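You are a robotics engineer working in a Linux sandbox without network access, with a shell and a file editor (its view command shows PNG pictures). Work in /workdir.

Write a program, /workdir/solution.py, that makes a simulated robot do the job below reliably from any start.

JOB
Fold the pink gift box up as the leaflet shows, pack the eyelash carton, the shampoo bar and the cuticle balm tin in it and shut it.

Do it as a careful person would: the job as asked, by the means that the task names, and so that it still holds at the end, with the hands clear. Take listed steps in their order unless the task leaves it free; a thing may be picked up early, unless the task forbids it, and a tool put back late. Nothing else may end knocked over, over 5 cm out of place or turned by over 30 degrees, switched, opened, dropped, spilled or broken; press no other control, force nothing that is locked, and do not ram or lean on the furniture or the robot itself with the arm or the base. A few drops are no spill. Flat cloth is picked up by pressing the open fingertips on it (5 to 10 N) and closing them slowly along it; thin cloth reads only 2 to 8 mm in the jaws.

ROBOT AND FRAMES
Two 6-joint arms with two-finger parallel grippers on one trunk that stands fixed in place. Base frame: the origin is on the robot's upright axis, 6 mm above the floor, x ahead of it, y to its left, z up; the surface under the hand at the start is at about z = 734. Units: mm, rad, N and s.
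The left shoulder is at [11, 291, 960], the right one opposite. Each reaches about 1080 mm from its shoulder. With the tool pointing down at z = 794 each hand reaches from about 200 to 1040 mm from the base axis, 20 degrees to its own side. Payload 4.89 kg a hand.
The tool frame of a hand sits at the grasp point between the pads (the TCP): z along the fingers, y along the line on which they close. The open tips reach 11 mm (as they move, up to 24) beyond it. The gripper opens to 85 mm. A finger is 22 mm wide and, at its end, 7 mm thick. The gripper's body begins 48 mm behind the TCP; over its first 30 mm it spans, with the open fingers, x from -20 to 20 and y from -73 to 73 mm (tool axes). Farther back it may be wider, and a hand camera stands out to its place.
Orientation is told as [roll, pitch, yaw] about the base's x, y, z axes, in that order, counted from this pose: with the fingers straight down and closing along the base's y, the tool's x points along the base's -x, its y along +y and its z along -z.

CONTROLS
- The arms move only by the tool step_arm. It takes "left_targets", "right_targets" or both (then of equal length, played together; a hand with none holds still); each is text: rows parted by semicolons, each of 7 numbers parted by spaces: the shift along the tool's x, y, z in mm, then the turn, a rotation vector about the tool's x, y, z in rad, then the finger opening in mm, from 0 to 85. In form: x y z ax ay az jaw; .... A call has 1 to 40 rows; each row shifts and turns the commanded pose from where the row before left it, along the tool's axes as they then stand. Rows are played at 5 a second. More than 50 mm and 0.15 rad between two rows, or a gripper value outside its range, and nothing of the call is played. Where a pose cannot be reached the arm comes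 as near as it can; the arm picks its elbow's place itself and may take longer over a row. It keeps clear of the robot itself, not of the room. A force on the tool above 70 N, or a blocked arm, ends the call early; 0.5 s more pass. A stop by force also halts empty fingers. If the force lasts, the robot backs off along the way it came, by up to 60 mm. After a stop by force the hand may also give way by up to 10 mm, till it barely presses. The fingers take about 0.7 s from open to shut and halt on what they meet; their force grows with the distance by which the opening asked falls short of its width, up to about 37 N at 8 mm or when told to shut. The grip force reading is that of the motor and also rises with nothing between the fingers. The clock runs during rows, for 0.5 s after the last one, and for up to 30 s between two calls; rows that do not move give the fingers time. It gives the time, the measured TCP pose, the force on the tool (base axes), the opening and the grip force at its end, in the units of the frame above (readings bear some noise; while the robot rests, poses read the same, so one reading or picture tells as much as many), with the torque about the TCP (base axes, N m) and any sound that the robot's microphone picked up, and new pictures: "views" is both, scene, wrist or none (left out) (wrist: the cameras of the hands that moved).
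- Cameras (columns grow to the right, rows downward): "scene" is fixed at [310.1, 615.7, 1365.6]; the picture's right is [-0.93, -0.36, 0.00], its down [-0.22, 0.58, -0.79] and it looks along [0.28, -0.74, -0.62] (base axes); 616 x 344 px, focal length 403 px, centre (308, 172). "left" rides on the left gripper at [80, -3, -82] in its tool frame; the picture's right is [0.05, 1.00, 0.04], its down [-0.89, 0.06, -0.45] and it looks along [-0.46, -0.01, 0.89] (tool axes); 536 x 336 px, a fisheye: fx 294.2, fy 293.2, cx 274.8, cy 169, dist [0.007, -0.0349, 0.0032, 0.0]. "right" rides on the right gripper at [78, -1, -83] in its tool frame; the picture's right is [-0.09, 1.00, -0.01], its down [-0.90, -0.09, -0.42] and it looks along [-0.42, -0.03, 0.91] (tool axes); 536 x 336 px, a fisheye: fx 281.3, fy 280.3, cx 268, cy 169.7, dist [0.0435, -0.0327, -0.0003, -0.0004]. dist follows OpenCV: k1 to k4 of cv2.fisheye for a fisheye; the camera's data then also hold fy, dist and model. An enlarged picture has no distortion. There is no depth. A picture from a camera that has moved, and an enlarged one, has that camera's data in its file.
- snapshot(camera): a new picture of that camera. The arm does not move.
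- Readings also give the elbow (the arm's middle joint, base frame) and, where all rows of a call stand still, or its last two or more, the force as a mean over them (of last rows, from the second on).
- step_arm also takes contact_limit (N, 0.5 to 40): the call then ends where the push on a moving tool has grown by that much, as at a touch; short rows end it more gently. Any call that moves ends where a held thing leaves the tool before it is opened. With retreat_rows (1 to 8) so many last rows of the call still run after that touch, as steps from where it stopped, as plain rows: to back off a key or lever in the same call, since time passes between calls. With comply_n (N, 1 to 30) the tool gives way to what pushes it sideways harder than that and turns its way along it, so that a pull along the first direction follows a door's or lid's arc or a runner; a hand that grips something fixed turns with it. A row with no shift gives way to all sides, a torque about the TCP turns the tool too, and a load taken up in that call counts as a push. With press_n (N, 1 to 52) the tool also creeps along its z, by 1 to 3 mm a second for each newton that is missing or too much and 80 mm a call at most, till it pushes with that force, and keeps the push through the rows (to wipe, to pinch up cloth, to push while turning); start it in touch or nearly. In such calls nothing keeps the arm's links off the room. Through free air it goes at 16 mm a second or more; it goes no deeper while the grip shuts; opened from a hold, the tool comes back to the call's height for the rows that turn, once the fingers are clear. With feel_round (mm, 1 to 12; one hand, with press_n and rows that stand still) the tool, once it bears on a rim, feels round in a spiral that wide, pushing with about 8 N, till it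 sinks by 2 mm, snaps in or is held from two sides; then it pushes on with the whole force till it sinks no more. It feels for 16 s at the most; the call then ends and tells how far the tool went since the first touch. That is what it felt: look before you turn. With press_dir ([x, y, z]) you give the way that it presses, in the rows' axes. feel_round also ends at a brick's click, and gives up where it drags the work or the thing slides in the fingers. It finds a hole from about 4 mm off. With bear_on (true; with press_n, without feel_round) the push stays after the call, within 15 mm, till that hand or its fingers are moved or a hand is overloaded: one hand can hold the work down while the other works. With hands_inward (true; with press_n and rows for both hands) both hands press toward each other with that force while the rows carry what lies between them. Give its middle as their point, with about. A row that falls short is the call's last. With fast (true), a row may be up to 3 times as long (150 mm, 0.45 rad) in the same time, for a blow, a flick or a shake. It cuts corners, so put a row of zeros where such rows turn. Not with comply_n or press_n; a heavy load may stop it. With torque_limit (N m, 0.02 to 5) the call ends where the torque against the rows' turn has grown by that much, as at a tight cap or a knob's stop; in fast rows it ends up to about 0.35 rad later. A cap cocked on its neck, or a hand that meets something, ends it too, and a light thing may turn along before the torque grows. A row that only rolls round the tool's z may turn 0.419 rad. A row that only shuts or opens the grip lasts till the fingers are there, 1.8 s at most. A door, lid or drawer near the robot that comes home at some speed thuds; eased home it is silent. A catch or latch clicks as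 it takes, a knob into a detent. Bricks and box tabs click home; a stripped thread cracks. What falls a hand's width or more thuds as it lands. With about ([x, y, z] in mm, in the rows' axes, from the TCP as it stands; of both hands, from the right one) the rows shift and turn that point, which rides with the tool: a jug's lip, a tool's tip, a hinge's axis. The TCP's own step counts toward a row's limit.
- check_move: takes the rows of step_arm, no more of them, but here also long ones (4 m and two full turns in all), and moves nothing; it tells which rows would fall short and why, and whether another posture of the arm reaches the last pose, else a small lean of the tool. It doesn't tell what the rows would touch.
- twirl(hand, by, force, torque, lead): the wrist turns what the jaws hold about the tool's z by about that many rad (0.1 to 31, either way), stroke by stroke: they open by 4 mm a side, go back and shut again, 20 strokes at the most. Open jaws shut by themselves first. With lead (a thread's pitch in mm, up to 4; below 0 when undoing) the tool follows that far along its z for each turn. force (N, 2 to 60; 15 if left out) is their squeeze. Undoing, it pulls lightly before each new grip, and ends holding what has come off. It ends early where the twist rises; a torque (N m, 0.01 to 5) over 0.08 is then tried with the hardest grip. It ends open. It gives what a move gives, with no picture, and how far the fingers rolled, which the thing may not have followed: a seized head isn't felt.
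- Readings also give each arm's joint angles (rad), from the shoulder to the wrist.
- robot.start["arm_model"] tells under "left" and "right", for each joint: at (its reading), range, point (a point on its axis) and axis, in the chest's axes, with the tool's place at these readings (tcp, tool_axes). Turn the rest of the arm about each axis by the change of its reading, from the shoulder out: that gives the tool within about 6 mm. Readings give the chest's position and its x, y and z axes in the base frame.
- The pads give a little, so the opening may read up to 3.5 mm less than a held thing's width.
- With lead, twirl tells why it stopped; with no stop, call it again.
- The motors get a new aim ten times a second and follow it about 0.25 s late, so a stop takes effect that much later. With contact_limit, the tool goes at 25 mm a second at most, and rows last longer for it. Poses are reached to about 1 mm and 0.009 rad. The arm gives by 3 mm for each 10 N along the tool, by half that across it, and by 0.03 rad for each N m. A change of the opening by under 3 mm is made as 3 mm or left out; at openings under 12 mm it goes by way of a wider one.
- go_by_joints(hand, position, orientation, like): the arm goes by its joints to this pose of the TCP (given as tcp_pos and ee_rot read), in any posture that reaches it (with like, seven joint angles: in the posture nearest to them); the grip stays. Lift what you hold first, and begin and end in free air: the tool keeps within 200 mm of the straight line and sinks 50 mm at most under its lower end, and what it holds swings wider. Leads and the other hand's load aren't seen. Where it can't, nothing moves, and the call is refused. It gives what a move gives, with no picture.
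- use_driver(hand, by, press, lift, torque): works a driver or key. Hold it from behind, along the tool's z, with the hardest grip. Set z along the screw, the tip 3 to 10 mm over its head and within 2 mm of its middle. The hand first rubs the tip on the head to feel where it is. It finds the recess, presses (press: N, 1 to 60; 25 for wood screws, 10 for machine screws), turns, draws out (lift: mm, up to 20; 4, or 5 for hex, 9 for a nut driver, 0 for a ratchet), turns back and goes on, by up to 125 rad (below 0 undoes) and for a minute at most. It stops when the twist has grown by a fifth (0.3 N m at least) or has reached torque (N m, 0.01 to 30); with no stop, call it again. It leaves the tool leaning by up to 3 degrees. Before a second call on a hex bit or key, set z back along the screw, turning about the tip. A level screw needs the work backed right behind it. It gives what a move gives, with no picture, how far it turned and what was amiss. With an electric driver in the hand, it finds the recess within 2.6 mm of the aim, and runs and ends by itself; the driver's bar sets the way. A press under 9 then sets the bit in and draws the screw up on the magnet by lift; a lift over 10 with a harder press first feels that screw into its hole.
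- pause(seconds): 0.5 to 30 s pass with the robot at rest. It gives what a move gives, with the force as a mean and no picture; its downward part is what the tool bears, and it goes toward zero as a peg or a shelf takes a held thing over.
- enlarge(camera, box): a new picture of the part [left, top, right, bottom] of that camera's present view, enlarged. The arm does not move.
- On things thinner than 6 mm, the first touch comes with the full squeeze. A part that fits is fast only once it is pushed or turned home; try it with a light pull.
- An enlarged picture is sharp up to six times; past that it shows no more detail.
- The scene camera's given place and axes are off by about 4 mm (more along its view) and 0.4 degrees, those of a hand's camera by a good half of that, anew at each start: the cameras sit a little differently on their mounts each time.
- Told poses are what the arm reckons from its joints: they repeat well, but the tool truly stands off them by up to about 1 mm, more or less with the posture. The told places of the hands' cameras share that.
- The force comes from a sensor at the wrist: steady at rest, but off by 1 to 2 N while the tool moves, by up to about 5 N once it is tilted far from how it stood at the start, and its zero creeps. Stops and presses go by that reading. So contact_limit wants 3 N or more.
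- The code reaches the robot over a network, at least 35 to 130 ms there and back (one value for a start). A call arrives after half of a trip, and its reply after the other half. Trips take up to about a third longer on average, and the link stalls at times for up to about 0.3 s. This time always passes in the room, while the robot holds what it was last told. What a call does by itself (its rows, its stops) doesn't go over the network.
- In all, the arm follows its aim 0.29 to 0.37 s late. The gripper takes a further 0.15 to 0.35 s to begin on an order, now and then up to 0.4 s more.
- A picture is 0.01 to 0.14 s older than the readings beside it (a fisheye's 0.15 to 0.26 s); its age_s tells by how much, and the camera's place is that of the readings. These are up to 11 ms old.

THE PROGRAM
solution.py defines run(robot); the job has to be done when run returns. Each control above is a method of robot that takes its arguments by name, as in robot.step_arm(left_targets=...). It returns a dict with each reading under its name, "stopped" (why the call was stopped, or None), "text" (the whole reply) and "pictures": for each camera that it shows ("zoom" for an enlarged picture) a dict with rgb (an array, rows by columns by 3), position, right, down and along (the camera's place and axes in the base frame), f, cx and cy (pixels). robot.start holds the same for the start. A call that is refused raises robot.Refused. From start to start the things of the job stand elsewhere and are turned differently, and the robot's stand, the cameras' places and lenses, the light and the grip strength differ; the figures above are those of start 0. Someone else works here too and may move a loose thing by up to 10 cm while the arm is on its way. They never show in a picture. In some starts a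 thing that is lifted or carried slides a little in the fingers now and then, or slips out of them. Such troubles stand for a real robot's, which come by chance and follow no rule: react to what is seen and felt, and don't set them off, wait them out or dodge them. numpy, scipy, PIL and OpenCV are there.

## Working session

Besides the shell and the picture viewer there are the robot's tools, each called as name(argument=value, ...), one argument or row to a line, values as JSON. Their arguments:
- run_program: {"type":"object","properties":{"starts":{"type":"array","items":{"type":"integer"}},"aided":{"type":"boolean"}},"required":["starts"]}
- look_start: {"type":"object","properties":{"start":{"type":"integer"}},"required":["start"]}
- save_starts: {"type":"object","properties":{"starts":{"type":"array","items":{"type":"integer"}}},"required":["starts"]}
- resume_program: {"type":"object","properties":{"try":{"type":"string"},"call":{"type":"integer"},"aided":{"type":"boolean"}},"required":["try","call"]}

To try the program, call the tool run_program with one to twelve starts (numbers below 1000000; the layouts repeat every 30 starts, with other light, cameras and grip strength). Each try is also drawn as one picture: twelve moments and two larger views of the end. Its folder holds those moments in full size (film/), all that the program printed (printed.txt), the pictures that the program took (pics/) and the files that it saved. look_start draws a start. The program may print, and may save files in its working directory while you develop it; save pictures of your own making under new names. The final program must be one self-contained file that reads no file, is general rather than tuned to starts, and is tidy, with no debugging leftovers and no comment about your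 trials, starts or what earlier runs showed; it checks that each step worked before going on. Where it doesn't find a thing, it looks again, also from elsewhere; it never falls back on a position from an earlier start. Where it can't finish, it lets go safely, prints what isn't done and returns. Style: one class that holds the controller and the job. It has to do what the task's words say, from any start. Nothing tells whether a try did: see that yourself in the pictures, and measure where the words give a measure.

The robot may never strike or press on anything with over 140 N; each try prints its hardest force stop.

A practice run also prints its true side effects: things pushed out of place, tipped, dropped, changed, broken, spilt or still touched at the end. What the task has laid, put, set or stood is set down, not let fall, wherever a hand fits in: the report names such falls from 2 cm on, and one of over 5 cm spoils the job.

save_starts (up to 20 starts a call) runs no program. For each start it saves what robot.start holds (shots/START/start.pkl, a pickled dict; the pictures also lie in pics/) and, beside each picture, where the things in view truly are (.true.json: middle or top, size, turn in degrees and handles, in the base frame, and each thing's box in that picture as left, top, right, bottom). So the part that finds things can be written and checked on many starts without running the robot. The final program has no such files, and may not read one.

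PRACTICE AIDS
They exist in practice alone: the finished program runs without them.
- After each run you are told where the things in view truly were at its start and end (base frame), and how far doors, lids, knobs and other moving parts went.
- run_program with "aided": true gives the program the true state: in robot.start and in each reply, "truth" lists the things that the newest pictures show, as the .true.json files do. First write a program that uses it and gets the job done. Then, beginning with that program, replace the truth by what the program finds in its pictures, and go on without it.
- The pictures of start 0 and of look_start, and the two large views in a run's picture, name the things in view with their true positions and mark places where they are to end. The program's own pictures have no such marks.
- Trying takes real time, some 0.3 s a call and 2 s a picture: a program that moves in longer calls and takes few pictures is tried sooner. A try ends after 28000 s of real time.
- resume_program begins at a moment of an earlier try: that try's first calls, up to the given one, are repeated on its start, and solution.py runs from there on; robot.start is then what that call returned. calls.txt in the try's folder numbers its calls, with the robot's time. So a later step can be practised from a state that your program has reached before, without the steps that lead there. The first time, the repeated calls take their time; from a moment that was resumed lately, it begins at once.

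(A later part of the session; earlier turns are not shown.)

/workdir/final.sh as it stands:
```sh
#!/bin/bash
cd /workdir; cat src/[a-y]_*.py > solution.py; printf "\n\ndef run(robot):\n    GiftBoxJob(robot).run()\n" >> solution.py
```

resume_program(
  try="079_start14",
  call=236,
  aided=true,
)

```text
start 14: the program ran to its end; ended at 479 s after 10 calls; force stops 0; side effects: gift box is still touched; picture: runs/082_start14/film.png
truly, at the start (base frame, mm): pink gift box middle [594.0, 345.0, 738.0], turned -51.0 degrees; eyelash carton middle [746.0, -60.0, 751.0], turned 71.0 degrees; pink gift box inside top [597.0, 347.0, 740.0], turned -51.0 degrees; shampoo bar middle [685.0, -33.0, 752.0], turned -120.0 degrees; cuticle balm tin middle [606.0, 23.0, 752.0], turned 156.0 degrees; pink gift box left front ear middle [458.0, 382.0, 738.0], turned to -0.0 degrees (shut 90.0, open 0.0); pink gift box front wall middle [529.0, 292.0, 738.0], turned to 0.0 degrees (shut 90.0, open 0.0); pink gift box left outer wall middle [516.0, 440.0, 738.0], turned to -0.0 degrees (shut 90.0, open 0.0); gift goods board middle [693.0, -14.0, 740.0], turned -118.0 degrees; pink gift box left wall top middle [496.0, 466.0, 738.0], turned to 0.0 degrees (shut 90.0, open 0.0); pink gift box left inner wall middle [476.0, 491.0, 738.0], turned to 0.0 degrees (shut 90.0, open 0.0); pink gift box left back ear middle [586.0, 485.0, 738.0], turned to 0.0 degrees (shut 90.0, open 0.0); pink gift box back wall middle [659.0, 397.0, 738.0], turned to -0.0 degrees (shut 90.0, open 0.0); pink gift box right front ear middle [601.0, 205.0, 738.0], turned to -0.0 degrees (shut 90.0, open 0.0); pink gift box right outer wall middle [671.0, 249.0, 738.0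], turned to -0.0 degrees (shut 90.0, open 0.0); pink gift box right wall top middle [691.0, 223.0, 738.0], turned to 0.0 degrees (shut 90.0, open 0.0)
truly, at the end (base frame, mm): pink gift box middle [602.0, 348.0, 738.0], turned -53.0 degrees; eyelash carton middle [746.0, -60.0, 751.0], turned 71.0 degrees; pink gift box inside top [605.0, 351.0, 740.0], turned -53.0 degrees; shampoo bar middle [685.0, -33.0, 752.0], turned -120.0 degrees; cuticle balm tin middle [606.0, 23.0, 752.0], turned 156.0 degrees; pink gift box front wall middle [558.0, 315.0, 767.0], turned to 88.0 degrees (shut 90.0, open 0.0); pink gift box back wall middle [645.0, 381.0, 768.0], turned to 88.0 degrees (shut 90.0, open 0.0); pink gift box right front ear middle [631.0, 257.0, 767.0], turned to 89.7 degrees (shut 90.0, open 0.0); pink gift box right back ear middle [681.0, 295.0, 767.0], turned to 88.2 degrees (shut 90.0, open 0.0); pink gift box right outer wall middle [671.0, 256.0, 758.0], turned to 42.7 degrees (shut 90.0, open 0.0); pink gift box left lid wing middle [577.0, 459.0, 849.0], turned to 1.3 degrees (shut 90.0, open 0.0); pink gift box left wall top middle [547.0, 420.0, 797.0], turned to 93.2 degrees (shut 90.0, open 0.0); pink gift box lid middle [640.0, 377.0, 849.0], turned to 10.7 degrees (shut 90.0, open 0.0); pink gift box right wall top middle [686.0, 237.0, 781.0], turned to 1.3 degrees (shut 90.0, open 0.0); pink gift box left inner wall middle [549.0, 417.0, 768.0], turned to 86.1 degrees (shut 90.0, open 0.0); pink gift box left front ear middle [522.0, 401.0, 767.0], turned to 89.5 degrees (shut 90.0, open 0.0)
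truly, parts that move: pink gift box left front ear turns from 90 (shut) to 0 (open) degrees: -0 at the start, -41.6 to 151.8 on the way, 89.5 at the end; pink gift box front wall turns from 90 (shut) to 0 (open) degrees: 0 at the start, 0 to 150.2 on the way, 88 at the end; pink gift box left outer wall turns from 90 (shut) to 0 (open) degrees: -0 at the start, -0 to 90.4 on the way, 90.1 at the end; pink gift box left wall top turns from 90 (shut) to 0 (open) degrees: 0 at the start, -0.3 to 98.6 on the way, 93.2 at the end; pink gift box left inner wall turns from 90 (shut) to 0 (open) degrees: 0 at the start, 0 to 110.9 on the way, 86.1 at the end; pink gift box left back ear turns from 90 (shut) to 0 (open) degrees: 0 at the start, -26.4 to 148.2 on the way, 89.6 at the end; pink gift box back wall turns from 90 (shut) to 0 (open) degrees: -0 at the start, -0 to 145.9 on the way, 88 at the end; pink gift box right front ear turns from 90 (shut) to 0 (open) degrees: -0 at the start, -41.6 to 152.9 on the way, 89.7 at the end
before w85.1 f0 F(-1,0,1) 89.6 80.4 98.8
True
tip [-0.5 87.6 64.2] F (-5,0,33) holder [ 1.1 19.4  7.6] (-1,-1,28)
pressed w0.0 f21 F(-5,0,33) 90.1 94.4 86.0
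after w0.0 f24 F(-1,-1,0) 90.1? 93.2 86.1
box [-0.3 -0.5  2.1] clicks 0
```

```bash
cd /workdir && ./final.sh && rm -rf bak/src_083 && cp -r src bak/src_083 && cp solution.py bak/final_083.py && python3 -m py_compile solution.py && wc -l solution.py && awk 'length>120' solution.py | wc -l; grep -n "truth\|open(\|pickle" solution.py; ls runs | grep -E "start1[0-9]{5}" | head; sed -n '/---- seeing/,/---- folding/p' solution.py | head -5; cat src/b_see.py src/d_lid.py src/e_pack.py
```

```text
1225 solution.py
0
074_start102014
074_start105022
074_start108023
074_start111024
074_start114029
    # ---- seeing ----

    @staticmethod
    def smoothed(picture, s=None):
        return {**picture, 'hand': s, 'smooth': cv2.GaussianBlur(np.float32(picture['rgb']), (0, 0), 1)}

    # ---- seeing ----

    @staticmethod
    def smoothed(picture, s=None):
        return {**picture, 'hand': s, 'smooth': cv2.GaussianBlur(np.float32(picture['rgb']), (0, 0), 1)}

    def picture(self, s):
        """A picture without distortion from a hand's camera, once the hand has come to rest."""
        self.wait(0.5)
        reply = self.note(self.robot.enlarge(camera=HAND[s], box=[100, 0, 436, 336]))
        return self.smoothed(reply['pictures']['zoom'], s)

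    def easiest_heading(self, s, target):
        return bearing(*(target - self.shoulder(s))[:2])

    def look_at(self, s, target, heading, slant, distance):
        """A picture of a point (base frame), looking along a heading and by `slant` off the vertical."""
        easiest = self.easiest_heading(s, target)
        heading = easiest - s * np.clip(s * wrapped(easiest - heading), s * (easiest - bearing(*target[:2])), 140)
        for _ in range(60):
            rot = turn('z', heading) @ turn('y', 17 - slant) @ DOWN
            eye = target - distance * (turn('z', heading) @ [sin(slant), 0, -cos(slant)])
            place = eye - rot @ [79, 0, -82]
            if self.posture(s, place, rot)[0] > 25 and self.from_shoulder(-s, eye) > 330:
                break
            heading += np.clip(easiest - heading, -3, 3)
            slant += 0.3
        self.go(s, (place, rot, 85))
        return self.picture(s)

    def look_at_box(self, s, azimuths=(0, 50)):
        """Pictures of the box, from as near its front as the other arm allows round to the hand's side."""
        first = max(25, s * wrapped(self.known['yaw'] - bearing(*self.origin[:2])) + 8)
        return [self.look_at(s, self.to_base(s, (10, 20, 65)), self.known['yaw'] - s * (first + azimuth), 45, 370)
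                for azimuth in azimuths]

    def find_blank(self):
        """Finds the flat blank, and by its outline how the hands' cameras sit on their mounts."""
        spread = {'x': 20, 'y': 20, 'z': 15, 'yaw': 5}
        pictures = [self.smoothed(picture) for picture in self.robot.start['pictures'].values()]
        for ahead in (None, 500, 700):
            if ahead:
                pictures = [self.look_at(s, np.array([ahead, 240 * s, TABLE_HEIGHT]), 0, 30, 550) for s in HAND]
                pictures.append(self.smoothed(self.robot.snapshot(camera='scene')['pictures']['scene']))
            state = search({**self.known, 'x': 600, 'y': 0, 'z': TABLE_HEIGHT}, pictures, 575, 180, 25)
            state = fit(search(state, pictures, 30, 12, 10), pictures, spread, (10, 6))
            if not is_seen(state, pictures, 0.3):
                continue
            self.known, close = state, []
            for s in HAND:
                target = self.to_base(s, (50, 0, 0))
                close += [self.look_at(s, target, self.easiest_heading(s, target) - s * azimuth, slant, 400)
                          for azimuth, slant in ((-30, 40), (30, 20), (90, 40))]
                self.stand_aside(s)
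            state = fit(fit(state, close, spread, (14, 7)), close, {**spread, **dict.fromkeys(MOUNTS, 2.5)}, (7, 4, 3))
            if all(is_seen(state, [picture], 0.4) for picture in close):
                self.known = state
                return
        raise RuntimeError('the flat box was not found')

    def inspect(self, s, *steps):
        """Sees where the box is and how far some steps, each {panel: the angle it should bring}, have come.

        Each panel is sought between that angle and its last known one. A box that has slid is no longer held.
        """
        def merit(trial):
            hits, due = agreement(trial, pictures)
            return hits - 0.6 * due

        for azimuths, span in (((0, 50), 0), ((70, 20), 120), ((0, 40, 80), 200)):
            pictures = self.look_at_box(s, azimuths)
            state = {**self.known, **{panel: angle for step in steps for panel, angle in step.items()}}
            if span:
                state = search(state, pictures, span, 45, 10)
            for step in steps or [{}]:
                spread = {'x': 6, 'y': 6, 'yaw': 3, BACK: 3, FRONT: 3, 'lid': 6, **dict.fromkeys(step, 15)}
                trials = [fit({**state, **{panel: angle + short * (self.known[panel] - angle)
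                                           for panel, angle in step.items()}}, pictures, spread, (14, 8, 4))
                          for short in np.linspace(0, 1, 5 if step else 1)]
                state = max(trials, key=lambda trial: merit(trial) + 5 * (trial is trials[0]))
            if is_seen(state, pictures):
                held, self.known = self.tip(-s), state
                if np.linalg.norm(self.tip(-s) - held) > 10:
                    self.pinned.clear()
                return
        raise RuntimeError('the box was lost from sight')

    def item_at(self, kind, place):
        """One of the goods at its usual size, standing on a place."""
        return {**{key: self.known[key] for key in MOUNTS}, 'heading': 0, **kind, **dict(zip('xyz', place)),
                'outline': item_outline, 'contrast': item_edges}

    def grip_heading(self, s, item):
        """Of the headings along an item, the one that suits the arm best."""
        easiest = self.easiest_heading(s, place_of(item))
        return easiest if item['round'] else easiest + wrapped(item['heading'] - easiest, 180)

    def likely_places(self, s, kind):
        """Where an item may lie: where goods were last seen or lost, then where it seems to show from high above."""
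        yield from self.hints[::-1][:2]
        for aside in (400, 200, 600):
            glimpses = []
            for ahead in (540, 780):
                target = np.array([ahead, self.known['y'] + s * aside, self.known['z'] + 6])
                picture = self.look_at(s, target, self.easiest_heading(s, target), 25, 540)
                glimpses.append(spot(self.item_at(kind, target), [picture], 280))
            for item, likeness in sorted(glimpses, key=lambda glimpse: -glimpse[1]):
                if likeness > 0.75 * kind['likeness'] and self.within_reach(s, item):
                    yield place_of(item)

    def within_reach(self, s, item):
        """Whether the hand could take an item from where it seems to lie."""
        in_box = np.all(np.abs(self.to_box(s, place_of(item))[:2]) < (60, 100))
        return not in_box and 250 < self.from_shoulder(s, place_of(item)) < 1030

    def find_item(self, s, kind):
        """One of the goods, as measured in pictures from three sides, or None."""
        for x, y, _ in self.likely_places(s, kind):
            target = np.array([x, y, self.known['z'] + 6])
            heading = self.easiest_heading(s, target)
            pictures = [self.look_at(s, target, heading + azimuth, 35, 330) for azimuth in (55, -55)]
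            item, likeness = spot(self.item_at(kind, target), pictures, 220)
            if likeness < 0.75 * kind['likeness'] or not self.within_reach(s, item):
                continue
            if np.linalg.norm(place_of(item) - target) > 100:
                pictures = [self.look_at(s, place_of(item), heading + azimuth, 35, 330) for azimuth in (-55, 55)]
            pictures.append(self.look_at(s, place_of(item) + [0, 0, 9], self.grip_heading(s, item), 25, 230))
            item = fit(item, pictures, ITEM_SPREAD, (10, 6, 3))
            if is_seen(item, pictures, 0.7) and spot(item, pictures, 4)[1] > kind['likeness']:
                self.hints.append(place_of(item))
                return item
        return None

    # ---- the lid ----

    def fold_wing(self, s):
        """Twists a lid wing forward between loose fingers, then squeezes it against the lid."""
        def pose(point, swing, out, jaw, pad=0):
            frame = turn('y', -lean)
            a, b, c = Rotation.from_matrix(frame @ turn('z', swing - 90) @ turn('y', -out)).as_euler('XYZ', True)
            return self.at(s, LID_CREASE + frame @ point, -a, -b, c, jaw, pad)

        def fork(a, jaw=12, away=0):
            out = np.interp(a, [0, 90], [22, 35])
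            radius = 19 + away * sin(out)
            return pose((-radius * sin(a), 82 + radius * cos(a), 50 + away * cos(out)), a, out, jaw)

        def front(x, y, jaw, z=56):
            return pose((x, y, z), 0, np.interp(y, [70, 130], [44, 28]), jaw, -1)

        for lean in range(3, 25, 3):
            if self.posture(s, *front(-15, 55, 17)[:2])[0] > 14:
                break
        self.go(s, self.at(s, (0, 180, 180), 20, 10, -90, 70), fork(0, 70, 60), fork(0, 70), fork(0))
        self.go(s, *map(fork, range(10, 131, 10)))
        self.wait(3)
        self.go(s, *map(fork, range(120, 69, -10)), fork(65, 40), fork(65, 40, 65))
        self.go(s, front(-10, 135, 40, 105), front(0, 130, 40))
        self.go(s, front(-18, 118, 50), front(-35, 99, 58), step=8)
        self.go(s, front(-36, 80, 47), front(-30, 65, 35), front(-21, 57, 25), front(-15, 55, 17), step=4)
        self.wait(6)
        self.go(s, front(-21, 57, 25), front(-30, 65, 35), front(-36, 80, 47), front(-38, 125, 50), step=6)
        self.go(s, self.at(s, (-10, 175, 130), 25, 10, -90, 50))

    @staticmethod
    def lid_point(lean, bend, along, off=0):
        """A point (X, 0, Z) at a distance past the tuck's crease (before it: on the lid) and off the card."""
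        angle = lean + bend * (along > 0)
        return np.array([55 - 104.6 * sin(lean) - along * sin(angle) + off * cos(angle), 0,
                         60.4 + 104.6 * cos(lean) + along * cos(angle) + off * sin(angle)])

    def nudge_lid(self, s):
        """Pushes the open lid upright: a wing that leans forward is in the way of a side flap's swing."""
        def push(lean):
            return self.at(s, self.lid_point(lean, 0, -20, -12) + [0, 60, 0], 25, 20)

        self.go(s, push(25))
        self.go(s, push(8), push(-10), step=6)
        self.go(s, push(8), push(25), step=10)

    def crease_tuck(self, s):
        """With the tuck flap loosely between the pads, rights the lid, bends the flap forward and the lid back."""
        def fork(lean, bend, away=0, jaw=12, y=0):
            back = np.clip(lean + bend, 0, 50)
            skew = 47 * sin(lean + bend - back)
            point = self.lid_point(lean, bend, 6) + turn('y', -back) @ [-skew / 2, y, away]
            return self.at(s, point, y / 26, back, -90, min(jaw + abs(skew), 85))

        seen = self.known['lid'], self.known['tuck']
        upright = min(seen[0], 0), seen[1]
        way = [*np.linspace(seen, upright, 8), *np.linspace(upright, (-55, 105), 16)]
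        self.go(s, self.at(s, (0, 170, 200), 10, 5, -90, 70), fork(*seen, 30, 70, 130), fork(*seen, 19, 70))
        self.go(s, fork(*seen, 6, 40), fork(*seen))
        self.go(s, *(fork(*angles) for angles in way), step=10)
        self.wait(5)
        self.go(s, *(fork(-55 * k, 105 * k) for k in np.linspace(1, 0.55, 8)), fork(-30, 58, 0, 50), step=10)
        self.go(s, fork(-30, 58, 70, 50), self.at(s, (0, 100, 220), 10, 20, -90, 50))

    def shut_lid(self, s):
        """One fingertip on the tuck flap and one on the lid steer the flap in behind the front wall.

        A lid that has sprung back half way is first opened again.
        """
        def push(lean, bend=62, up=0):
            jaw = np.interp(lean, [-10, 20], [0, 52])
            return self.at(s, self.lid_point(lean, bend, 33, 1.4) + [0, 0, up], 0, 10, -90, jaw, -1)

        def both(lean, bend):
            front = self.lid_point(lean, bend, 33, 1.4)
            x, _, z = self.lid_point(lean, bend, -45, 2.4) - front
            return self.at(s, front, 0, np.degrees(np.arctan2(z, x)), -90, 52, -1)

        if self.known['lid'] > 20 and self.known['lid'] + self.known['tuck'] < 130:
            self.crease_tuck(s)
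        self.go(s, push(10, up=45), push(-42, up=48), push(-45))
        self.go(s, *map(push, range(-40, 21, 5)), step=12)
        self.go(s, *map(push, range(22, 51, 2)))
        self.go(s, *(push(50 + k / 2, 60 + 6 * k) for k in range(1, 9)), step=2)
        self.go(s, *(both(lean, 110) for lean in range(56, 69, 2)), both(70, 105), step=3)
        self.go(s, *(self.at(s, (0.42 * back - 57, 0, 63), 0, back, -90, 52, -1) for back in range(20, -3, -2)))
        self.go(s, self.shifted(s, (0, 0, 30)), self.at(s, (-35, 0, 90), 0, 0, -90))
        self.go(s, self.at(s, (-35, 0, 57), 0, 0, -90), step=3)
        self.wait(6)
        self.go(s, self.at(s, (-35, 0, 120), 0, 0, -90), step=10)

    # ---- packing ----

    def gripping(self, s, point, heading, width, jaw, overhang=0, lean=15):
        """The pose that has the middle of a held thing at a point, the wrist leaning to its camera."""
        axes = turn('z', heading)
        place, rot, _ = self.reachable(s, point - overhang * axes[:, 0], axes @ turn('y', -lean) @ DOWN, width)
        return place, rot, float(np.clip(jaw, 0, 85))

    def grips(self, s):
        return self.reading[HAND[s] + '_finger_force'] > 3 and self.width(s) > 30

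    def pick(self, s, item):
        """Takes an item across its width; tells whether it is in the fingers.

        Fingers that stick between the item and its neighbour open a little to make room.
        """
        width, apart = item['width'], item['width'] + item['room']

        def pose(z, jaw):
            point = np.array([item['x'], item['y'], self.known['z'] + z])
            return self.gripping(s, point, self.grip_heading(s, item), width, jaw)

        self.go(s, pose(60, 85))
        last_look = [self.picture(s)]
        if not is_seen(fit(item, last_look, dict.fromkeys(ITEM_SPREAD, 1), (10, 5)), last_look):
            return False
        self.go(s, pose(50, apart), pose(35, apart), step=8)
        for highest in (13.5, 18):
            self.go(s, pose(-3, apart), step=3, contact_limit=4)
            foot = self.tip(s)[2]
            if foot < highest:
                break
            self.go(s, pose(foot + 2, apart), pose(foot + 2, width + 26))
            self.go(s, pose(foot + 2, apart))
        else:
            self.go(s, pose(60, apart))
            return False
        self.go(s, pose(foot + 4, apart))
        for more in (0, 3):
            self.go(s, pose(foot + 4, width - item['squeeze'] - more))
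            if self.grips(s):
                break
        self.go(s, pose(40, self.jaw[s]), step=10)
        return self.grips(s)

    def overhang(self, s, item):
        """How far the held item's middle is seen to lie beyond the fingertips, along its length."""
        pictures = [self.picture(s)]
        place, rot = self.pose(s)
        foot, along = place + rot[:, 2] * tip_length(self.width(s)) - [0, 0, 7], unit(rot[:, 0] * [-1, -1, 0])
        trials = [fit(self.item_at({**item, 'heading': bearing(*along[:2])}, foot + offset * along), pictures,
                      {'x': 4, 'y': 4, 'z': 1, 'heading': 2, 'length': 2, 'width': 2}, (12, 6, 3))
                  for offset in sorted(range(-30, 31, 6), key=abs)]
        found = max(trials, key=lambda trial: agreement(trial, pictures)[0] + 4 * (trial is trials[0]))
        return (place_of(found) - foot) @ along

    def slope(self, s):
        """The direction of the fingers in the box frame."""
        return self.to_box(s, self.origin + self.aim[s][1][:, 2])

    def let_go(self, s):
        self.go(s, self.shifted(s, (0, 0, 0), min(self.width(s) + 6, 85)))
        self.go(s, self.shifted(s, -30 * self.slope(s)), step=10)

    def set_down(self, s):
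        """Lowers what the hand holds onto whatever is under it."""
        if self.grips(s):
            self.go(s, self.shifted(s, (0, 0, -self.tip(s)[2])), step=4, contact_limit=5)
            self.let_go(s)

    def put(self, s, item, x, y, support, spin, lean=15):
        """Carries the held item past the rim at (x, y) and sets it down; tells whether that worked.

        With less lean than it was picked with, its far end is set down first. An item that catches on
        the rim is taken back to where it lay.
        """
        width, jaw, heading = self.width(s), self.jaw[s], self.known['yaw'] + s * spin

        def pose(point, *how):
            return self.gripping(s, self.to_base(s, point), heading, width, jaw, *how)

        self.stopped_at = self.pose(s)[0]
        aside, beside = self.shifted(s, (0, max(0, 210 - self.tip(s)[1]), 0)), pose((-10, 210, 40))
        half_turn = turn('z', (heading - self.grip_heading(s, item)) / 2)
        low = [self.shifted(s, (0, 0, 0)), aside, ((aside[0] + beside[0]) / 2, half_turn @ aside[1], jaw), beside]
        self.go(s, *low[1:], step=25)
        overhang = np.clip(self.overhang(s, item), -28, 28)
        high = [pose((-10, 180, 80)), pose((-20, 130, 80)), pose((-20, y, 80)), pose((x, y, 88 - lean), overhang, lean)]
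        self.go(s, *high, step=25)
        if not self.grips(s):
            self.hints.append(self.stopped_at)
            self.go(s, *high[::-1])
            return False
        slope, foot = self.slope(s), support + 5 + (item['length'] / 2 + max(overhang, 4)) * sin(15 - lean)
        self.go(s, pose((x, y, 60) + slope * (foot - 60) / slope[2], overhang, lean), step=4, contact_limit=5)
        if self.tip(s)[2] > 55:
            self.go(s, *(low + high)[::-1], step=25)
            self.set_down(s)
            return False
        self.let_go(s)
        self.go(s, *(self.shifted(s, shift) for shift in ((-10, 0, 35), (-40, 0, 55), (-50, 40, 115))))
        return True

    def seen_in_box(self, s, item, support, strictness):
        """Looks down into the box; tells whether the item lies there."""
        middle = self.to_base(s, (0, 0, support))
        pictures = [self.look_at(s, middle, self.known['yaw'] - s * azimuth, slant, 330)
                    for azimuth, slant in ((25, 20), (70, 15))]
        return spot(self.item_at(item, middle), pictures, 60)[1] > strictness * item['likeness_in_box']

    def pack(self, s, kind, x, y, support, **how):
        """Brings one of the goods into the box. One that was lost on the way is sought on the table first."""
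        carried = None
        for _ in range(5):
            self.keep_hold()
            self.stand_aside(s)
            item = self.find_item(s, kind)
            if item and not self.pick(s, item):
                continue
            carried = item or carried
            if item and not self.put(s, item, x, y, support, **how):
                continue
            if carried and self.seen_in_box(s, carried, support, 1 if item else 0.87):
                self.inspect(s)
                return
        raise RuntimeError(f"the {kind['name']} did not get into the box")
```

run_program(
  starts=[120014,123020,126026,129001,132010,135003,138005,141007,144012,147017,150021,153028],
)

```text
start 120014: the program ran to its end; ended at 998 s after 524 calls; force stops 0; side effects: none; picture: runs/083_start120014/film.png
truly, at the start (base frame, mm): pink gift box middle [594.0, 345.0, 738.0], turned -51.0 degrees; eyelash carton middle [746.0, -60.0, 751.0], turned 71.0 degrees; pink gift box inside top [597.0, 347.0, 740.0], turned -51.0 degrees; shampoo bar middle [685.0, -33.0, 752.0], turned -120.0 degrees; cuticle balm tin middle [606.0, 23.0, 752.0], turned 156.0 degrees; pink gift box left front ear middle [458.0, 382.0, 738.0], turned to -0.0 degrees (shut 90.0, open 0.0); pink gift box left outer wall middle [516.0, 440.0, 738.0], turned to -0.0 degrees (shut 90.0, open 0.0); pink gift box front wall middle [529.0, 292.0, 738.0], turned to 0.0 degrees (shut 90.0, open 0.0); pink gift box left wall top middle [496.0, 466.0, 738.0], turned to 0.0 degrees (shut 90.0, open 0.0); pink gift box left inner wall middle [476.0, 491.0, 738.0], turned to 0.0 degrees (shut 90.0, open 0.0); pink gift box left back ear middle [586.0, 485.0, 738.0], turned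 to 0.0 degrees (shut 90.0, open 0.0); gift goods board middle [693.0, -14.0, 740.0], turned -118.0 degrees; pink gift box back wall middle [659.0, 397.0, 738.0], turned to -0.0 degrees (shut 90.0, open 0.0); pink gift box right front ear middle [601.0, 205.0, 738.0], turned to -0.0 degrees (shut 90.0, open 0.0); pink gift box right outer wall middle [671.0, 249.0, 738.0], turned to -0.0 degrees (shut 90.0, open 0.0); pink gift box left lid wing middle [658.0, 529.0, 738.0], turned to 0.0 degrees (shut 90.0, open 0.0)
truly, at the end (base frame, mm): pink gift box middle [604.0, 353.0, 738.0], turned -55.0 degrees; eyelash carton middle [609.0, 357.0, 747.0], turned 123.0 degrees; pink gift box inside top [608.0, 356.0, 740.0], turned -55.0 degrees; shampoo bar middle [618.0, 334.0, 764.0], turned -145.0 degrees; cuticle balm tin middle [590.0, 382.0, 764.0], turned -154.0 degrees; pink gift box left wall top middle [553.0, 428.0, 797.0], turned to 94.0 degrees (shut 90.0, open 0.0); pink gift box right wall top middle [655.0, 279.0, 797.0], turned to 93.6 degrees (shut 90.0, open 0.0); pink gift box left front ear middle [528.0, 410.0, 767.0], turned to 89.5 degrees (shut 90.0, open 0.0); pink gift box left outer wall middle [551.0, 430.0, 768.0], turned to 89.6 degrees (shut 90.0, open 0.0); pink gift box right front ear middle [630.0, 262.0, 767.0], turned to 89.5 degrees (shut 90.0, open 0.0); pink gift box right outer wall middle [657.0, 276.0, 768.0], turned to 89.5 degrees (shut 90.0, open 0.0); pink gift box left inner wall middle [555.0, 425.0, 768.0], turned to 85.3 degrees (shut 90.0, open 0.0); pink gift box left lid wing middle [559.0, 421.0, 773.0], turned to 92.4 degrees (shut 90.0, open 0.0); pink gift box right lid wing middle [651.0, 287.0, 773.0], turned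 to 91.1 degrees (shut 90.0, open 0.0); pink gift box right inner wall middle [653.0, 282.0, 768.0], turned to 85.7 degrees (shut 90.0, open 0.0); pink gift box left back ear middle [578.0, 444.0, 766.0], turned to 89.5 degrees (shut 90.0, open 0.0)
truly, parts that move: pink gift box left front ear turns from 90 (shut) to 0 (open) degrees: -0 at the start, -30.4 to 152.2 on the way, 89.5 at the end; pink gift box left outer wall turns from 90 (shut) to 0 (open) degrees: -0 at the start, -0 to 90.4 on the way, 89.6 at the end; pink gift box front wall turns from 90 (shut) to 0 (open) degrees: 0 at the start, 0 to 147.6 on the way, 89.3 at the end; pink gift box left wall top turns from 90 (shut) to 0 (open) degrees: 0 at the start, -0.4 to 98.8 on the way, 94 at the end; pink gift box left inner wall turns from 90 (shut) to 0 (open) degrees: 0 at the start, 0 to 109.9 on the way, 85.3 at the end; pink gift box left back ear turns from 90 (shut) to 0 (open) degrees: 0 at the start, -27.9 to 148.7 on the way, 89.5 at the end; pink gift box back wall turns from 90 (shut) to 0 (open) degrees: -0 at the start, -0 to 146.5 on the way, 91.1 at the end; pink gift box right front ear turns from 90 (shut) to 0 (open) degrees: -0 at the start, -30.4 to 152 on the way, 89.5 at the end
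The box is folded, packed and shut.

start 123020: the program ran to its end; ended at 1073 s after 579 calls; force stops 0; side effects: none; picture: runs/083_start123020/film.png
truly, at the start (base frame, mm): pink gift box middle [496.0, 231.0, 750.0], turned -133.0 degrees; eyelash carton middle [592.0, -210.0, 763.0], turned -55.0 degrees; pink gift box inside top [499.0, 229.0, 752.0], turned -133.0 degrees; shampoo bar middle [661.0, -170.0, 764.0], turned -150.0 degrees; cuticle balm tin middle [731.0, -139.0, 763.0], turned 103.0 degrees; pink gift box left back ear middle [633.0, 258.0, 750.0], turned to 0.0 degrees (shut 90.0, open 0.0); gift goods board middle [671.0, -184.0, 752.0], turned 122.0 degrees; pink gift box left lid wing middle [688.0, 194.0, 750.0], turned to 0.0 degrees (shut 90.0, open 0.0); pink gift box left wall top middle [602.0, 345.0, 750.0], turned to 0.0 degrees (shut 90.0, open 0.0); pink gift box left outer wall middle [580.0, 321.0, 750.0], turned to -0.0 degrees (shut 90.0, open 0.0); pink gift box left inner wall middle [624.0, 369.0, 750.0], turned to 0.0 degrees (shut 90.0, open 0.0); pink gift box back wall middle [557.0, 174.0, 750.0], turned to -0.0 degrees (shut 90.0, open 0.0); gift box leaflet middle [928.0, 205.0, 881.0], turned -77.0 degrees; pink gift box lid middle [617.0, 118.0, 750.0], turned to -0.0 degrees (shut 90.0, open 0.0); pink gift box left front ear middle [513.0, 370.0, 750.0], turned to -0.0 degrees (shut 90.0, open 0.0); pink gift box tuck flap middle [674.0, 65.0, 750.0], turned to -0.0 degrees (shut 90.0, open 0.0)
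truly, at the end (base frame, mm): pink gift box middle [538.0, 218.0, 750.0], turned -134.0 degrees; eyelash carton middle [536.0, 219.0, 760.0], turned 47.0 degrees; pink gift box inside top [541.0, 215.0, 752.0], turned -134.0 degrees; shampoo bar middle [522.0, 200.0, 777.0], turned 136.0 degrees; cuticle balm tin middle [562.0, 237.0, 776.0], turned 92.0 degrees; pink gift box right wall top middle [476.0, 152.0, 809.0], turned to 92.7 degrees (shut 90.0, open 0.0); pink gift box left wall top middle [600.0, 283.0, 809.0], turned to 94.0 degrees (shut 90.0, open 0.0); pink gift box right front ear middle [454.0, 173.0, 779.0], turned to 89.5 degrees (shut 90.0, open 0.0); pink gift box left front ear middle [578.0, 304.0, 779.0], turned to 89.5 degrees (shut 90.0, open 0.0); pink gift box right outer wall middle [474.0, 150.0, 780.0], turned to 89.5 degrees (shut 90.0, open 0.0); pink gift box left outer wall middle [602.0, 286.0, 780.0], turned to 89.6 degrees (shut 90.0, open 0.0); pink gift box right inner wall middle [478.0, 155.0, 780.0], turned to 86.6 degrees (shut 90.0, open 0.0); pink gift box right lid wing middle [483.0, 158.0, 785.0], turned to 92.6 degrees (shut 90.0, open 0.0); pink gift box left inner wall middle [597.0, 280.0, 780.0], turned to 85.3 degrees (shut 90.0, open 0.0); pink gift box left lid wing middle [595.0, 276.0, 785.0], turned to 91.8 degrees (shut 90.0, open 0.0); pink gift box right back ear middle [497.0, 132.0, 778.0], turned to 89.5 degrees (shut 90.0, open 0.0)
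truly, parts that move: pink gift box left back ear turns from 90 (shut) to 0 (open) degrees: 0 at the start, -27.5 to 151.4 on the way, 90 at the end; pink gift box left lid wing turns from 90 (shut) to 0 (open) degrees: 0 at the start, 0 to 156 on the way, 91.8 at the end; pink gift box left wall top turns from 90 (shut) to 0 (open) degrees: 0 at the start, -0.3 to 98.4 on the way, 94 at the end; pink gift box left outer wall turns from 90 (shut) to 0 (open) degrees: -0 at the start, -0 to 90.5 on the way, 89.6 at the end; pink gift box left inner wall turns from 90 (shut) to 0 (open) degrees: 0 at the start, 0 to 108.1 on the way, 85.3 at the end; pink gift box back wall turns from 90 (shut) to 0 (open) degrees: -0 at the start, -0 to 146.3 on the way, 91 at the end; pink gift box lid turns from 90 (shut) to 0 (open) degrees: -0 at the start, -49.1 to 91.4 on the way, 91.4 at the end; pink gift box left front ear turns from 90 (shut) to 0 (open) degrees: -0 at the start, -45 to 151.5 on the way, 89.5 at the end
The box is folded, packed and shut.

start 126026: the program ran to its end; ended at 1024 s after 521 calls; force stops 0; side effects: none; picture: runs/083_start126026/film.png
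truly, at the start (base frame, mm): pink gift box middle [500.0, 320.0, 746.0], turned -110.0 degrees; eyelash carton middle [586.0, -48.0, 758.0], turned 141.0 degrees; pink gift box inside top [504.0, 318.0, 747.0], turned -110.0 degrees; shampoo bar middle [644.0, 12.0, 761.0], turned 55.0 degrees; cuticle balm tin middle [721.0, 67.0, 759.0], turned 130.0 degrees; pink gift box left back ear middle [616.0, 399.0, 746.0], turned to 0.0 degrees (shut 90.0, open 0.0); pink gift box left wall top middle [553.0, 467.0, 746.0], turned to 0.0 degrees (shut 90.0, open 0.0); pink gift box left inner wall middle [564.0, 497.0, 746.0], turned to 0.0 degrees (shut 90.0, open 0.0); pink gift box left outer wall middle [542.0, 436.0, 746.0], turned to -0.0 degrees (shut 90.0, open 0.0); pink gift box left lid wing middle [692.0, 361.0, 746.0], turned to 0.0 degrees (shut 90.0, open 0.0); pink gift box left front ear middle [461.0, 455.0, 746.0], turned to -0.0 degrees (shut 90.0, open 0.0); pink gift box back wall middle [579.0, 292.0, 746.0], turned to -0.0 degrees (shut 90.0, open 0.0); gift goods board middle [669.0, -1.0, 748.0], turned 132.0 degrees; pink gift box lid middle [656.0, 264.0, 746.0], turned to -0.0 degrees (shut 90.0, open 0.0); pink gift box front wall middle [422.0, 348.0, 746.0], turned to 0.0 degrees (shut 90.0, open 0.0); pink gift box tuck flap middle [730.0, 237.0, 746.0], turned to -0.0 degrees (shut 90.0, open 0.0)
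truly, at the end (base frame, mm): pink gift box middle [512.0, 322.0, 746.0], turned -111.0 degrees; eyelash carton middle [514.0, 323.0, 755.0], turned -111.0 degrees; pink gift box inside top [515.0, 321.0, 747.0], turned -111.0 degrees; shampoo bar middle [503.0, 299.0, 773.0], turned -21.0 degrees; cuticle balm tin middle [529.0, 350.0, 771.0], turned 128.0 degrees; pink gift box left wall top middle [544.0, 407.0, 805.0], turned to 93.6 degrees (shut 90.0, open 0.0); pink gift box right wall top middle [479.0, 238.0, 805.0], turned to 93.1 degrees (shut 90.0, open 0.0); pink gift box left front ear middle [515.0, 417.0, 774.0], turned to 89.5 degrees (shut 90.0, open 0.0); pink gift box right front ear middle [451.0, 249.0, 774.0], turned to 89.5 degrees (shut 90.0, open 0.0); pink gift box left outer wall middle [545.0, 410.0, 776.0], turned to 89.5 degrees (shut 90.0, open 0.0); pink gift box right outer wall middle [478.0, 235.0, 776.0], turned to 89.5 degrees (shut 90.0, open 0.0); pink gift box left inner wall middle [542.0, 403.0, 775.0], turned to 85.7 degrees (shut 90.0, open 0.0); pink gift box left lid wing middle [541.0, 398.0, 781.0], turned to 91.8 degrees (shut 90.0, open 0.0); pink gift box right lid wing middle [483.0, 246.0, 781.0], turned to 90.6 degrees (shut 90.0, open 0.0); pink gift box right inner wall middle [481.0, 242.0, 776.0], turned to 86.2 degrees (shut 90.0, open 0.0); pink gift box left back ear middle [572.0, 396.0, 774.0], turned to 89.5 degrees (shut 90.0, open 0.0)
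truly, parts that move: pink gift box left back ear turns from 90 (shut) to 0 (open) degrees: 0 at the start, -23 to 149.2 on the way, 89.5 at the end; pink gift box left wall top turns from 90 (shut) to 0 (open) degrees: 0 at the start, -0.2 to 98.2 on the way, 93.6 at the end; pink gift box left inner wall turns from 90 (shut) to 0 (open) degrees: 0 at the start, 0 to 108.2 on the way, 85.7 at the end; pink gift box left outer wall turns from 90 (shut) to 0 (open) degrees: -0 at the start, -0 to 90.6 on the way, 89.5 at the end; pink gift box left lid wing turns from 90 (shut) to 0 (open) degrees: 0 at the start, -0.6 to 155.8 on the way, 91.8 at the end; pink gift box left front ear turns from 90 (shut) to 0 (open) degrees: -0 at the start, -45 to 153.2 on the way, 89.5 at the end; pink gift box back wall turns from 90 (shut) to 0 (open) degrees: -0 at the start, -0 to 144.7 on the way, 91 at the end; pink gift box lid turns from 90 (shut) to 0 (open) degrees: -0 at the start, -48.4 to 91.5 on the way, 91.4 at the end
The box is folded, packed and shut.

start 129001: the program ran to its end; ended at 1078 s after 563 calls; force stops 0; side effects: none; picture: runs/083_start129001/film.png
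truly, at the start (base frame, mm): pink gift box middle [703.0, 63.0, 734.0], turned -84.0 degrees; eyelash carton middle [660.0, -215.0, 746.0], turned 178.0 degrees; pink gift box inside top [707.0, 64.0, 735.0], turned -84.0 degrees; shampoo bar middle [635.0, -294.0, 748.0], turned -49.0 degrees; cuticle balm tin middle [638.0, -400.0, 747.0], turned 166.0 degrees; pink gift box left front ear middle [610.0, 168.0, 734.0], turned to -0.0 degrees (shut 90.0, open 0.0); pink gift box left wall top middle [688.0, 218.0, 734.0], turned to 0.0 degrees (shut 90.0, open 0.0); pink gift box left outer wall middle [691.0, 186.0, 734.0], turned to -0.0 degrees (shut 90.0, open 0.0); pink gift box left inner wall middle [685.0, 250.0, 734.0], turned to 0.0 degrees (shut 90.0, open 0.0); gift goods board middle [650.0, -296.0, 735.0], turned 0.0 degrees; pink gift box left back ear middle [774.0, 184.0, 734.0], turned to 0.0 degrees (shut 90.0, open 0.0); pink gift box front wall middle [620.0, 55.0, 734.0], turned to 0.0 degrees (shut 90.0, open 0.0); pink gift box back wall middle [786.0, 71.0, 734.0], turned to -0.0 degrees (shut 90.0, open 0.0); pink gift box left lid wing middle [858.0, 182.0, 734.0], turned to 0.0 degrees (shut 90.0, open 0.0); pink gift box right front ear middle [632.0, -58.0, 734.0], turned to -0.0 degrees (shut 90.0, open 0.0); pink gift box right inner wall middle [721.0, -124.0, 734.0], turned to 0.0 degrees (shut 90.0, open 0.0)
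truly, at the end (base frame, mm): pink gift box middle [713.0, 103.0, 734.0], turned -88.0 degrees; eyelash carton middle [712.0, 100.0, 743.0], turned -87.0 degrees; pink gift box inside top [717.0, 103.0, 735.0], turned -88.0 degrees; shampoo bar middle [715.0, 77.0, 761.0], turned 3.0 degrees; cuticle balm tin middle [720.0, 134.0, 760.0], turned -139.0 degrees; pink gift box left wall top middle [710.0, 193.0, 793.0], turned to 92.2 degrees (shut 90.0, open 0.0); pink gift box right wall top middle [717.0, 13.0, 793.0], turned to 91.0 degrees (shut 90.0, open 0.0); pink gift box left front ear middle [679.0, 191.0, 762.0], turned to 89.5 degrees (shut 90.0, open 0.0); pink gift box right front ear middle [687.0, 11.0, 762.0], turned to 89.5 degrees (shut 90.0, open 0.0); pink gift box left outer wall middle [709.0, 196.0, 764.0], turned to 89.5 degrees (shut 90.0, open 0.0); pink gift box right outer wall middle [717.0, 9.0, 764.0], turned to 89.5 degrees (shut 90.0, open 0.0); pink gift box left inner wall middle [710.0, 189.0, 764.0], turned to 87.1 degrees (shut 90.0, open 0.0); pink gift box left lid wing middle [711.0, 184.0, 769.0], turned to 91.5 degrees (shut 90.0, open 0.0); pink gift box right inner wall middle [717.0, 16.0, 764.0], turned to 88.3 degrees (shut 90.0, open 0.0); pink gift box right lid wing middle [718.0, 21.0, 769.0], turned to 91.1 degrees (shut 90.0, open 0.0); pink gift box left back ear middle [739.0, 194.0, 762.0], turned to 89.5 degrees (shut 90.0, open 0.0)
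truly, parts that move: pink gift box left front ear turns from 90 (shut) to 0 (open) degrees: -0 at the start, -27.9 to 152.8 on the way, 89.5 at the end; pink gift box left wall top turns from 90 (shut) to 0 (open) degrees: 0 at the start, -0.1 to 97.5 on the way, 92.2 at the end; pink gift box left outer wall turns from 90 (shut) to 0 (open) degrees: -0 at the start, -0 to 90.5 on the way, 89.5 at the end; pink gift box left inner wall turns from 90 (shut) to 0 (open) degrees: 0 at the start, 0 to 108.4 on the way, 87.1 at the end; pink gift box left back ear turns from 90 (shut) to 0 (open) degrees: 0 at the start, -25.1 to 147.7 on the way, 89.5 at the end; pink gift box front wall turns from 90 (shut) to 0 (open) degrees: 0 at the start, 0 to 146.9 on the way, 89.4 at the end; pink gift box back wall turns from 90 (shut) to 0 (open) degrees: -0 at the start, -0 to 145.4 on the way, 91 at the end; pink gift box left lid wing turns from 90 (shut) to 0 (open) degrees: 0 at the start, -0.7 to 155.5 on the way, 91.5 at the end
The box is folded, packed and shut.

start 132010: the program ran to its end; ended at 1051 s after 566 calls; force stops 0; side effects: none; picture: runs/083_start132010/film.png
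truly, at the start (base frame, mm): pink gift box middle [668.0, 1.0, 742.0], turned -84.0 degrees; eyelash carton middle [547.0, -307.0, 754.0], turned -86.0 degrees; pink gift box inside top [672.0, 2.0, 743.0], turned -84.0 degrees; shampoo bar middle [642.0, -318.0, 756.0], turned -88.0 degrees; cuticle balm tin middle [708.0, -327.0, 756.0], turned 59.0 degrees; pink gift box left front ear middle [575.0, 106.0, 742.0], turned to -0.0 degrees (shut 90.0, open 0.0); pink gift box front wall middle [585.0, -7.0, 742.0], turned to 0.0 degrees (shut 90.0, open 0.0); pink gift box left outer wall middle [656.0, 124.0, 742.0], turned to -0.0 degrees (shut 90.0, open 0.0); pink gift box left wall top middle [653.0, 156.0, 742.0], turned to 0.0 degrees (shut 90.0, open 0.0); pink gift box left inner wall middle [650.0, 189.0, 742.0], turned to 0.0 degrees (shut 90.0, open 0.0); pink gift box left back ear middle [739.0, 122.0, 742.0], turned to 0.0 degrees (shut 90.0, open 0.0); pink gift box right front ear middle [597.0, -120.0, 742.0], turned to -0.0 degrees (shut 90.0, open 0.0); pink gift box back wall middle [751.0, 9.0, 742.0], turned to -0.0 degrees (shut 90.0, open 0.0); pink gift box right outer wall middle [680.0, -121.0, 742.0], turned to -0.0 degrees (shut 90.0, open 0.0); gift goods board middle [640.0, -314.0, 744.0], turned 95.0 degrees; pink gift box right wall top middle [683.0, -154.0, 742.0], turned to 0.0 degrees (shut 90.0, open 0.0)
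truly, at the end (base frame, mm): pink gift box middle [673.0, 41.0, 742.0], turned -85.0 degrees; eyelash carton middle [672.0, 39.0, 751.0], turned -85.0 degrees; pink gift box inside top [677.0, 41.0, 743.0], turned -85.0 degrees; shampoo bar middle [677.0, 16.0, 767.0], turned -176.0 degrees; cuticle balm tin middle [674.0, 72.0, 767.0], turned 112.0 degrees; pink gift box left wall top middle [664.0, 131.0, 801.0], turned to 90.5 degrees (shut 90.0, open 0.0); pink gift box right wall top middle [681.0, -49.0, 801.0], turned to 93.2 degrees (shut 90.0, open 0.0); pink gift box left front ear middle [634.0, 128.0, 770.0], turned to 89.5 degrees (shut 90.0, open 0.0); pink gift box right front ear middle [651.0, -52.0, 770.0], turned to 89.5 degrees (shut 90.0, open 0.0); pink gift box left outer wall middle [664.0, 134.0, 772.0], turned to 89.5 degrees (shut 90.0, open 0.0); pink gift box right outer wall middle [682.0, -52.0, 772.0], turned to 89.5 degrees (shut 90.0, open 0.0); pink gift box left lid wing middle [666.0, 122.0, 777.0], turned to 90.2 degrees (shut 90.0, open 0.0); pink gift box left inner wall middle [665.0, 127.0, 772.0], turned to 88.8 degrees (shut 90.0, open 0.0); pink gift box right inner wall middle [681.0, -45.0, 772.0], turned to 86.1 degrees (shut 90.0, open 0.0); pink gift box right lid wing middle [681.0, -40.0, 777.0], turned to 92.1 degrees (shut 90.0, open 0.0); pink gift box left back ear middle [694.0, 133.0, 770.0], turned to 89.5 degrees (shut 90.0, open 0.0)
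truly, parts that move: pink gift box left front ear turns from 90 (shut) to 0 (open) degrees: -0 at the start, -27.9 to 155 on the way, 89.5 at the end; pink gift box front wall turns from 90 (shut) to 0 (open) degrees: 0 at the start, 0 to 147 on the way, 89.3 at the end; pink gift box left outer wall turns from 90 (shut) to 0 (open) degrees: -0 at the start, -0 to 90.5 on the way, 89.5 at the end; pink gift box left wall top turns from 90 (shut) to 0 (open) degrees: 0 at the start, -0.2 to 96.9 on the way, 90.5 at the end; pink gift box left inner wall turns from 90 (shut) to 0 (open) degrees: 0 at the start, 0 to 108.5 on the way, 88.8 at the end; pink gift box left back ear turns from 90 (shut) to 0 (open) degrees: 0 at the start, -25.6 to 144.8 on the way, 89.5 at the end; pink gift box right front ear turns from 90 (shut) to 0 (open) degrees: -0 at the start, -27.9 to 152.1 on the way, 89.5 at the end; pink gift box back wall turns from 90 (shut) to 0 (open) degrees: -0 at the start, -0 to 145.6 on the way, 91 at the end
The box is folded, packed and shut.

start 135003: the program ran to its end; ended at 1075 s after 570 calls; force stops 0; side effects: none; picture: runs/083_start135003/film.png
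truly, at the start (base frame, mm): pink gift box middle [561.0, 103.0, 749.0], turned -119.0 degrees; eyelash carton middle [641.0, -331.0, 760.0], turned 148.0 degrees; pink gift box inside top [564.0, 101.0, 750.0], turned -119.0 degrees; shampoo bar middle [673.0, -266.0, 762.0], turned 174.0 degrees; cuticle balm tin middle [696.0, -156.0, 761.0], turned 27.0 degrees; gift goods board middle [671.0, -250.0, 750.0], turned 168.0 degrees; pink gift box left outer wall middle [621.0, 211.0, 749.0], turned to -0.0 degrees (shut 90.0, open 0.0); pink gift box left wall top middle [636.0, 240.0, 749.0], turned to 0.0 degrees (shut 90.0, open 0.0); pink gift box left front ear middle [544.0, 242.0, 749.0], turned to -0.0 degrees (shut 90.0, open 0.0); pink gift box left back ear middle [688.0, 163.0, 749.0], turned to 0.0 degrees (shut 90.0, open 0.0); pink gift box left inner wall middle [652.0, 268.0, 749.0], turned to 0.0 degrees (shut 90.0, open 0.0); pink gift box front wall middle [488.0, 143.0, 749.0], turned to 0.0 degrees (shut 90.0, open 0.0); pink gift box back wall middle [634.0, 63.0, 749.0], turned to -0.0 degrees (shut 90.0, open 0.0); pink gift box left lid wing middle [756.0, 113.0, 749.0], turned to 0.0 degrees (shut 90.0, open 0.0); pink gift box lid middle [706.0, 23.0, 749.0], turned to -0.0 degrees (shut 90.0, open 0.0); pink gift box right outer wall middle [501.0, -4.0, 749.0], turned to -0.0 degrees (shut 90.0, open 0.0)
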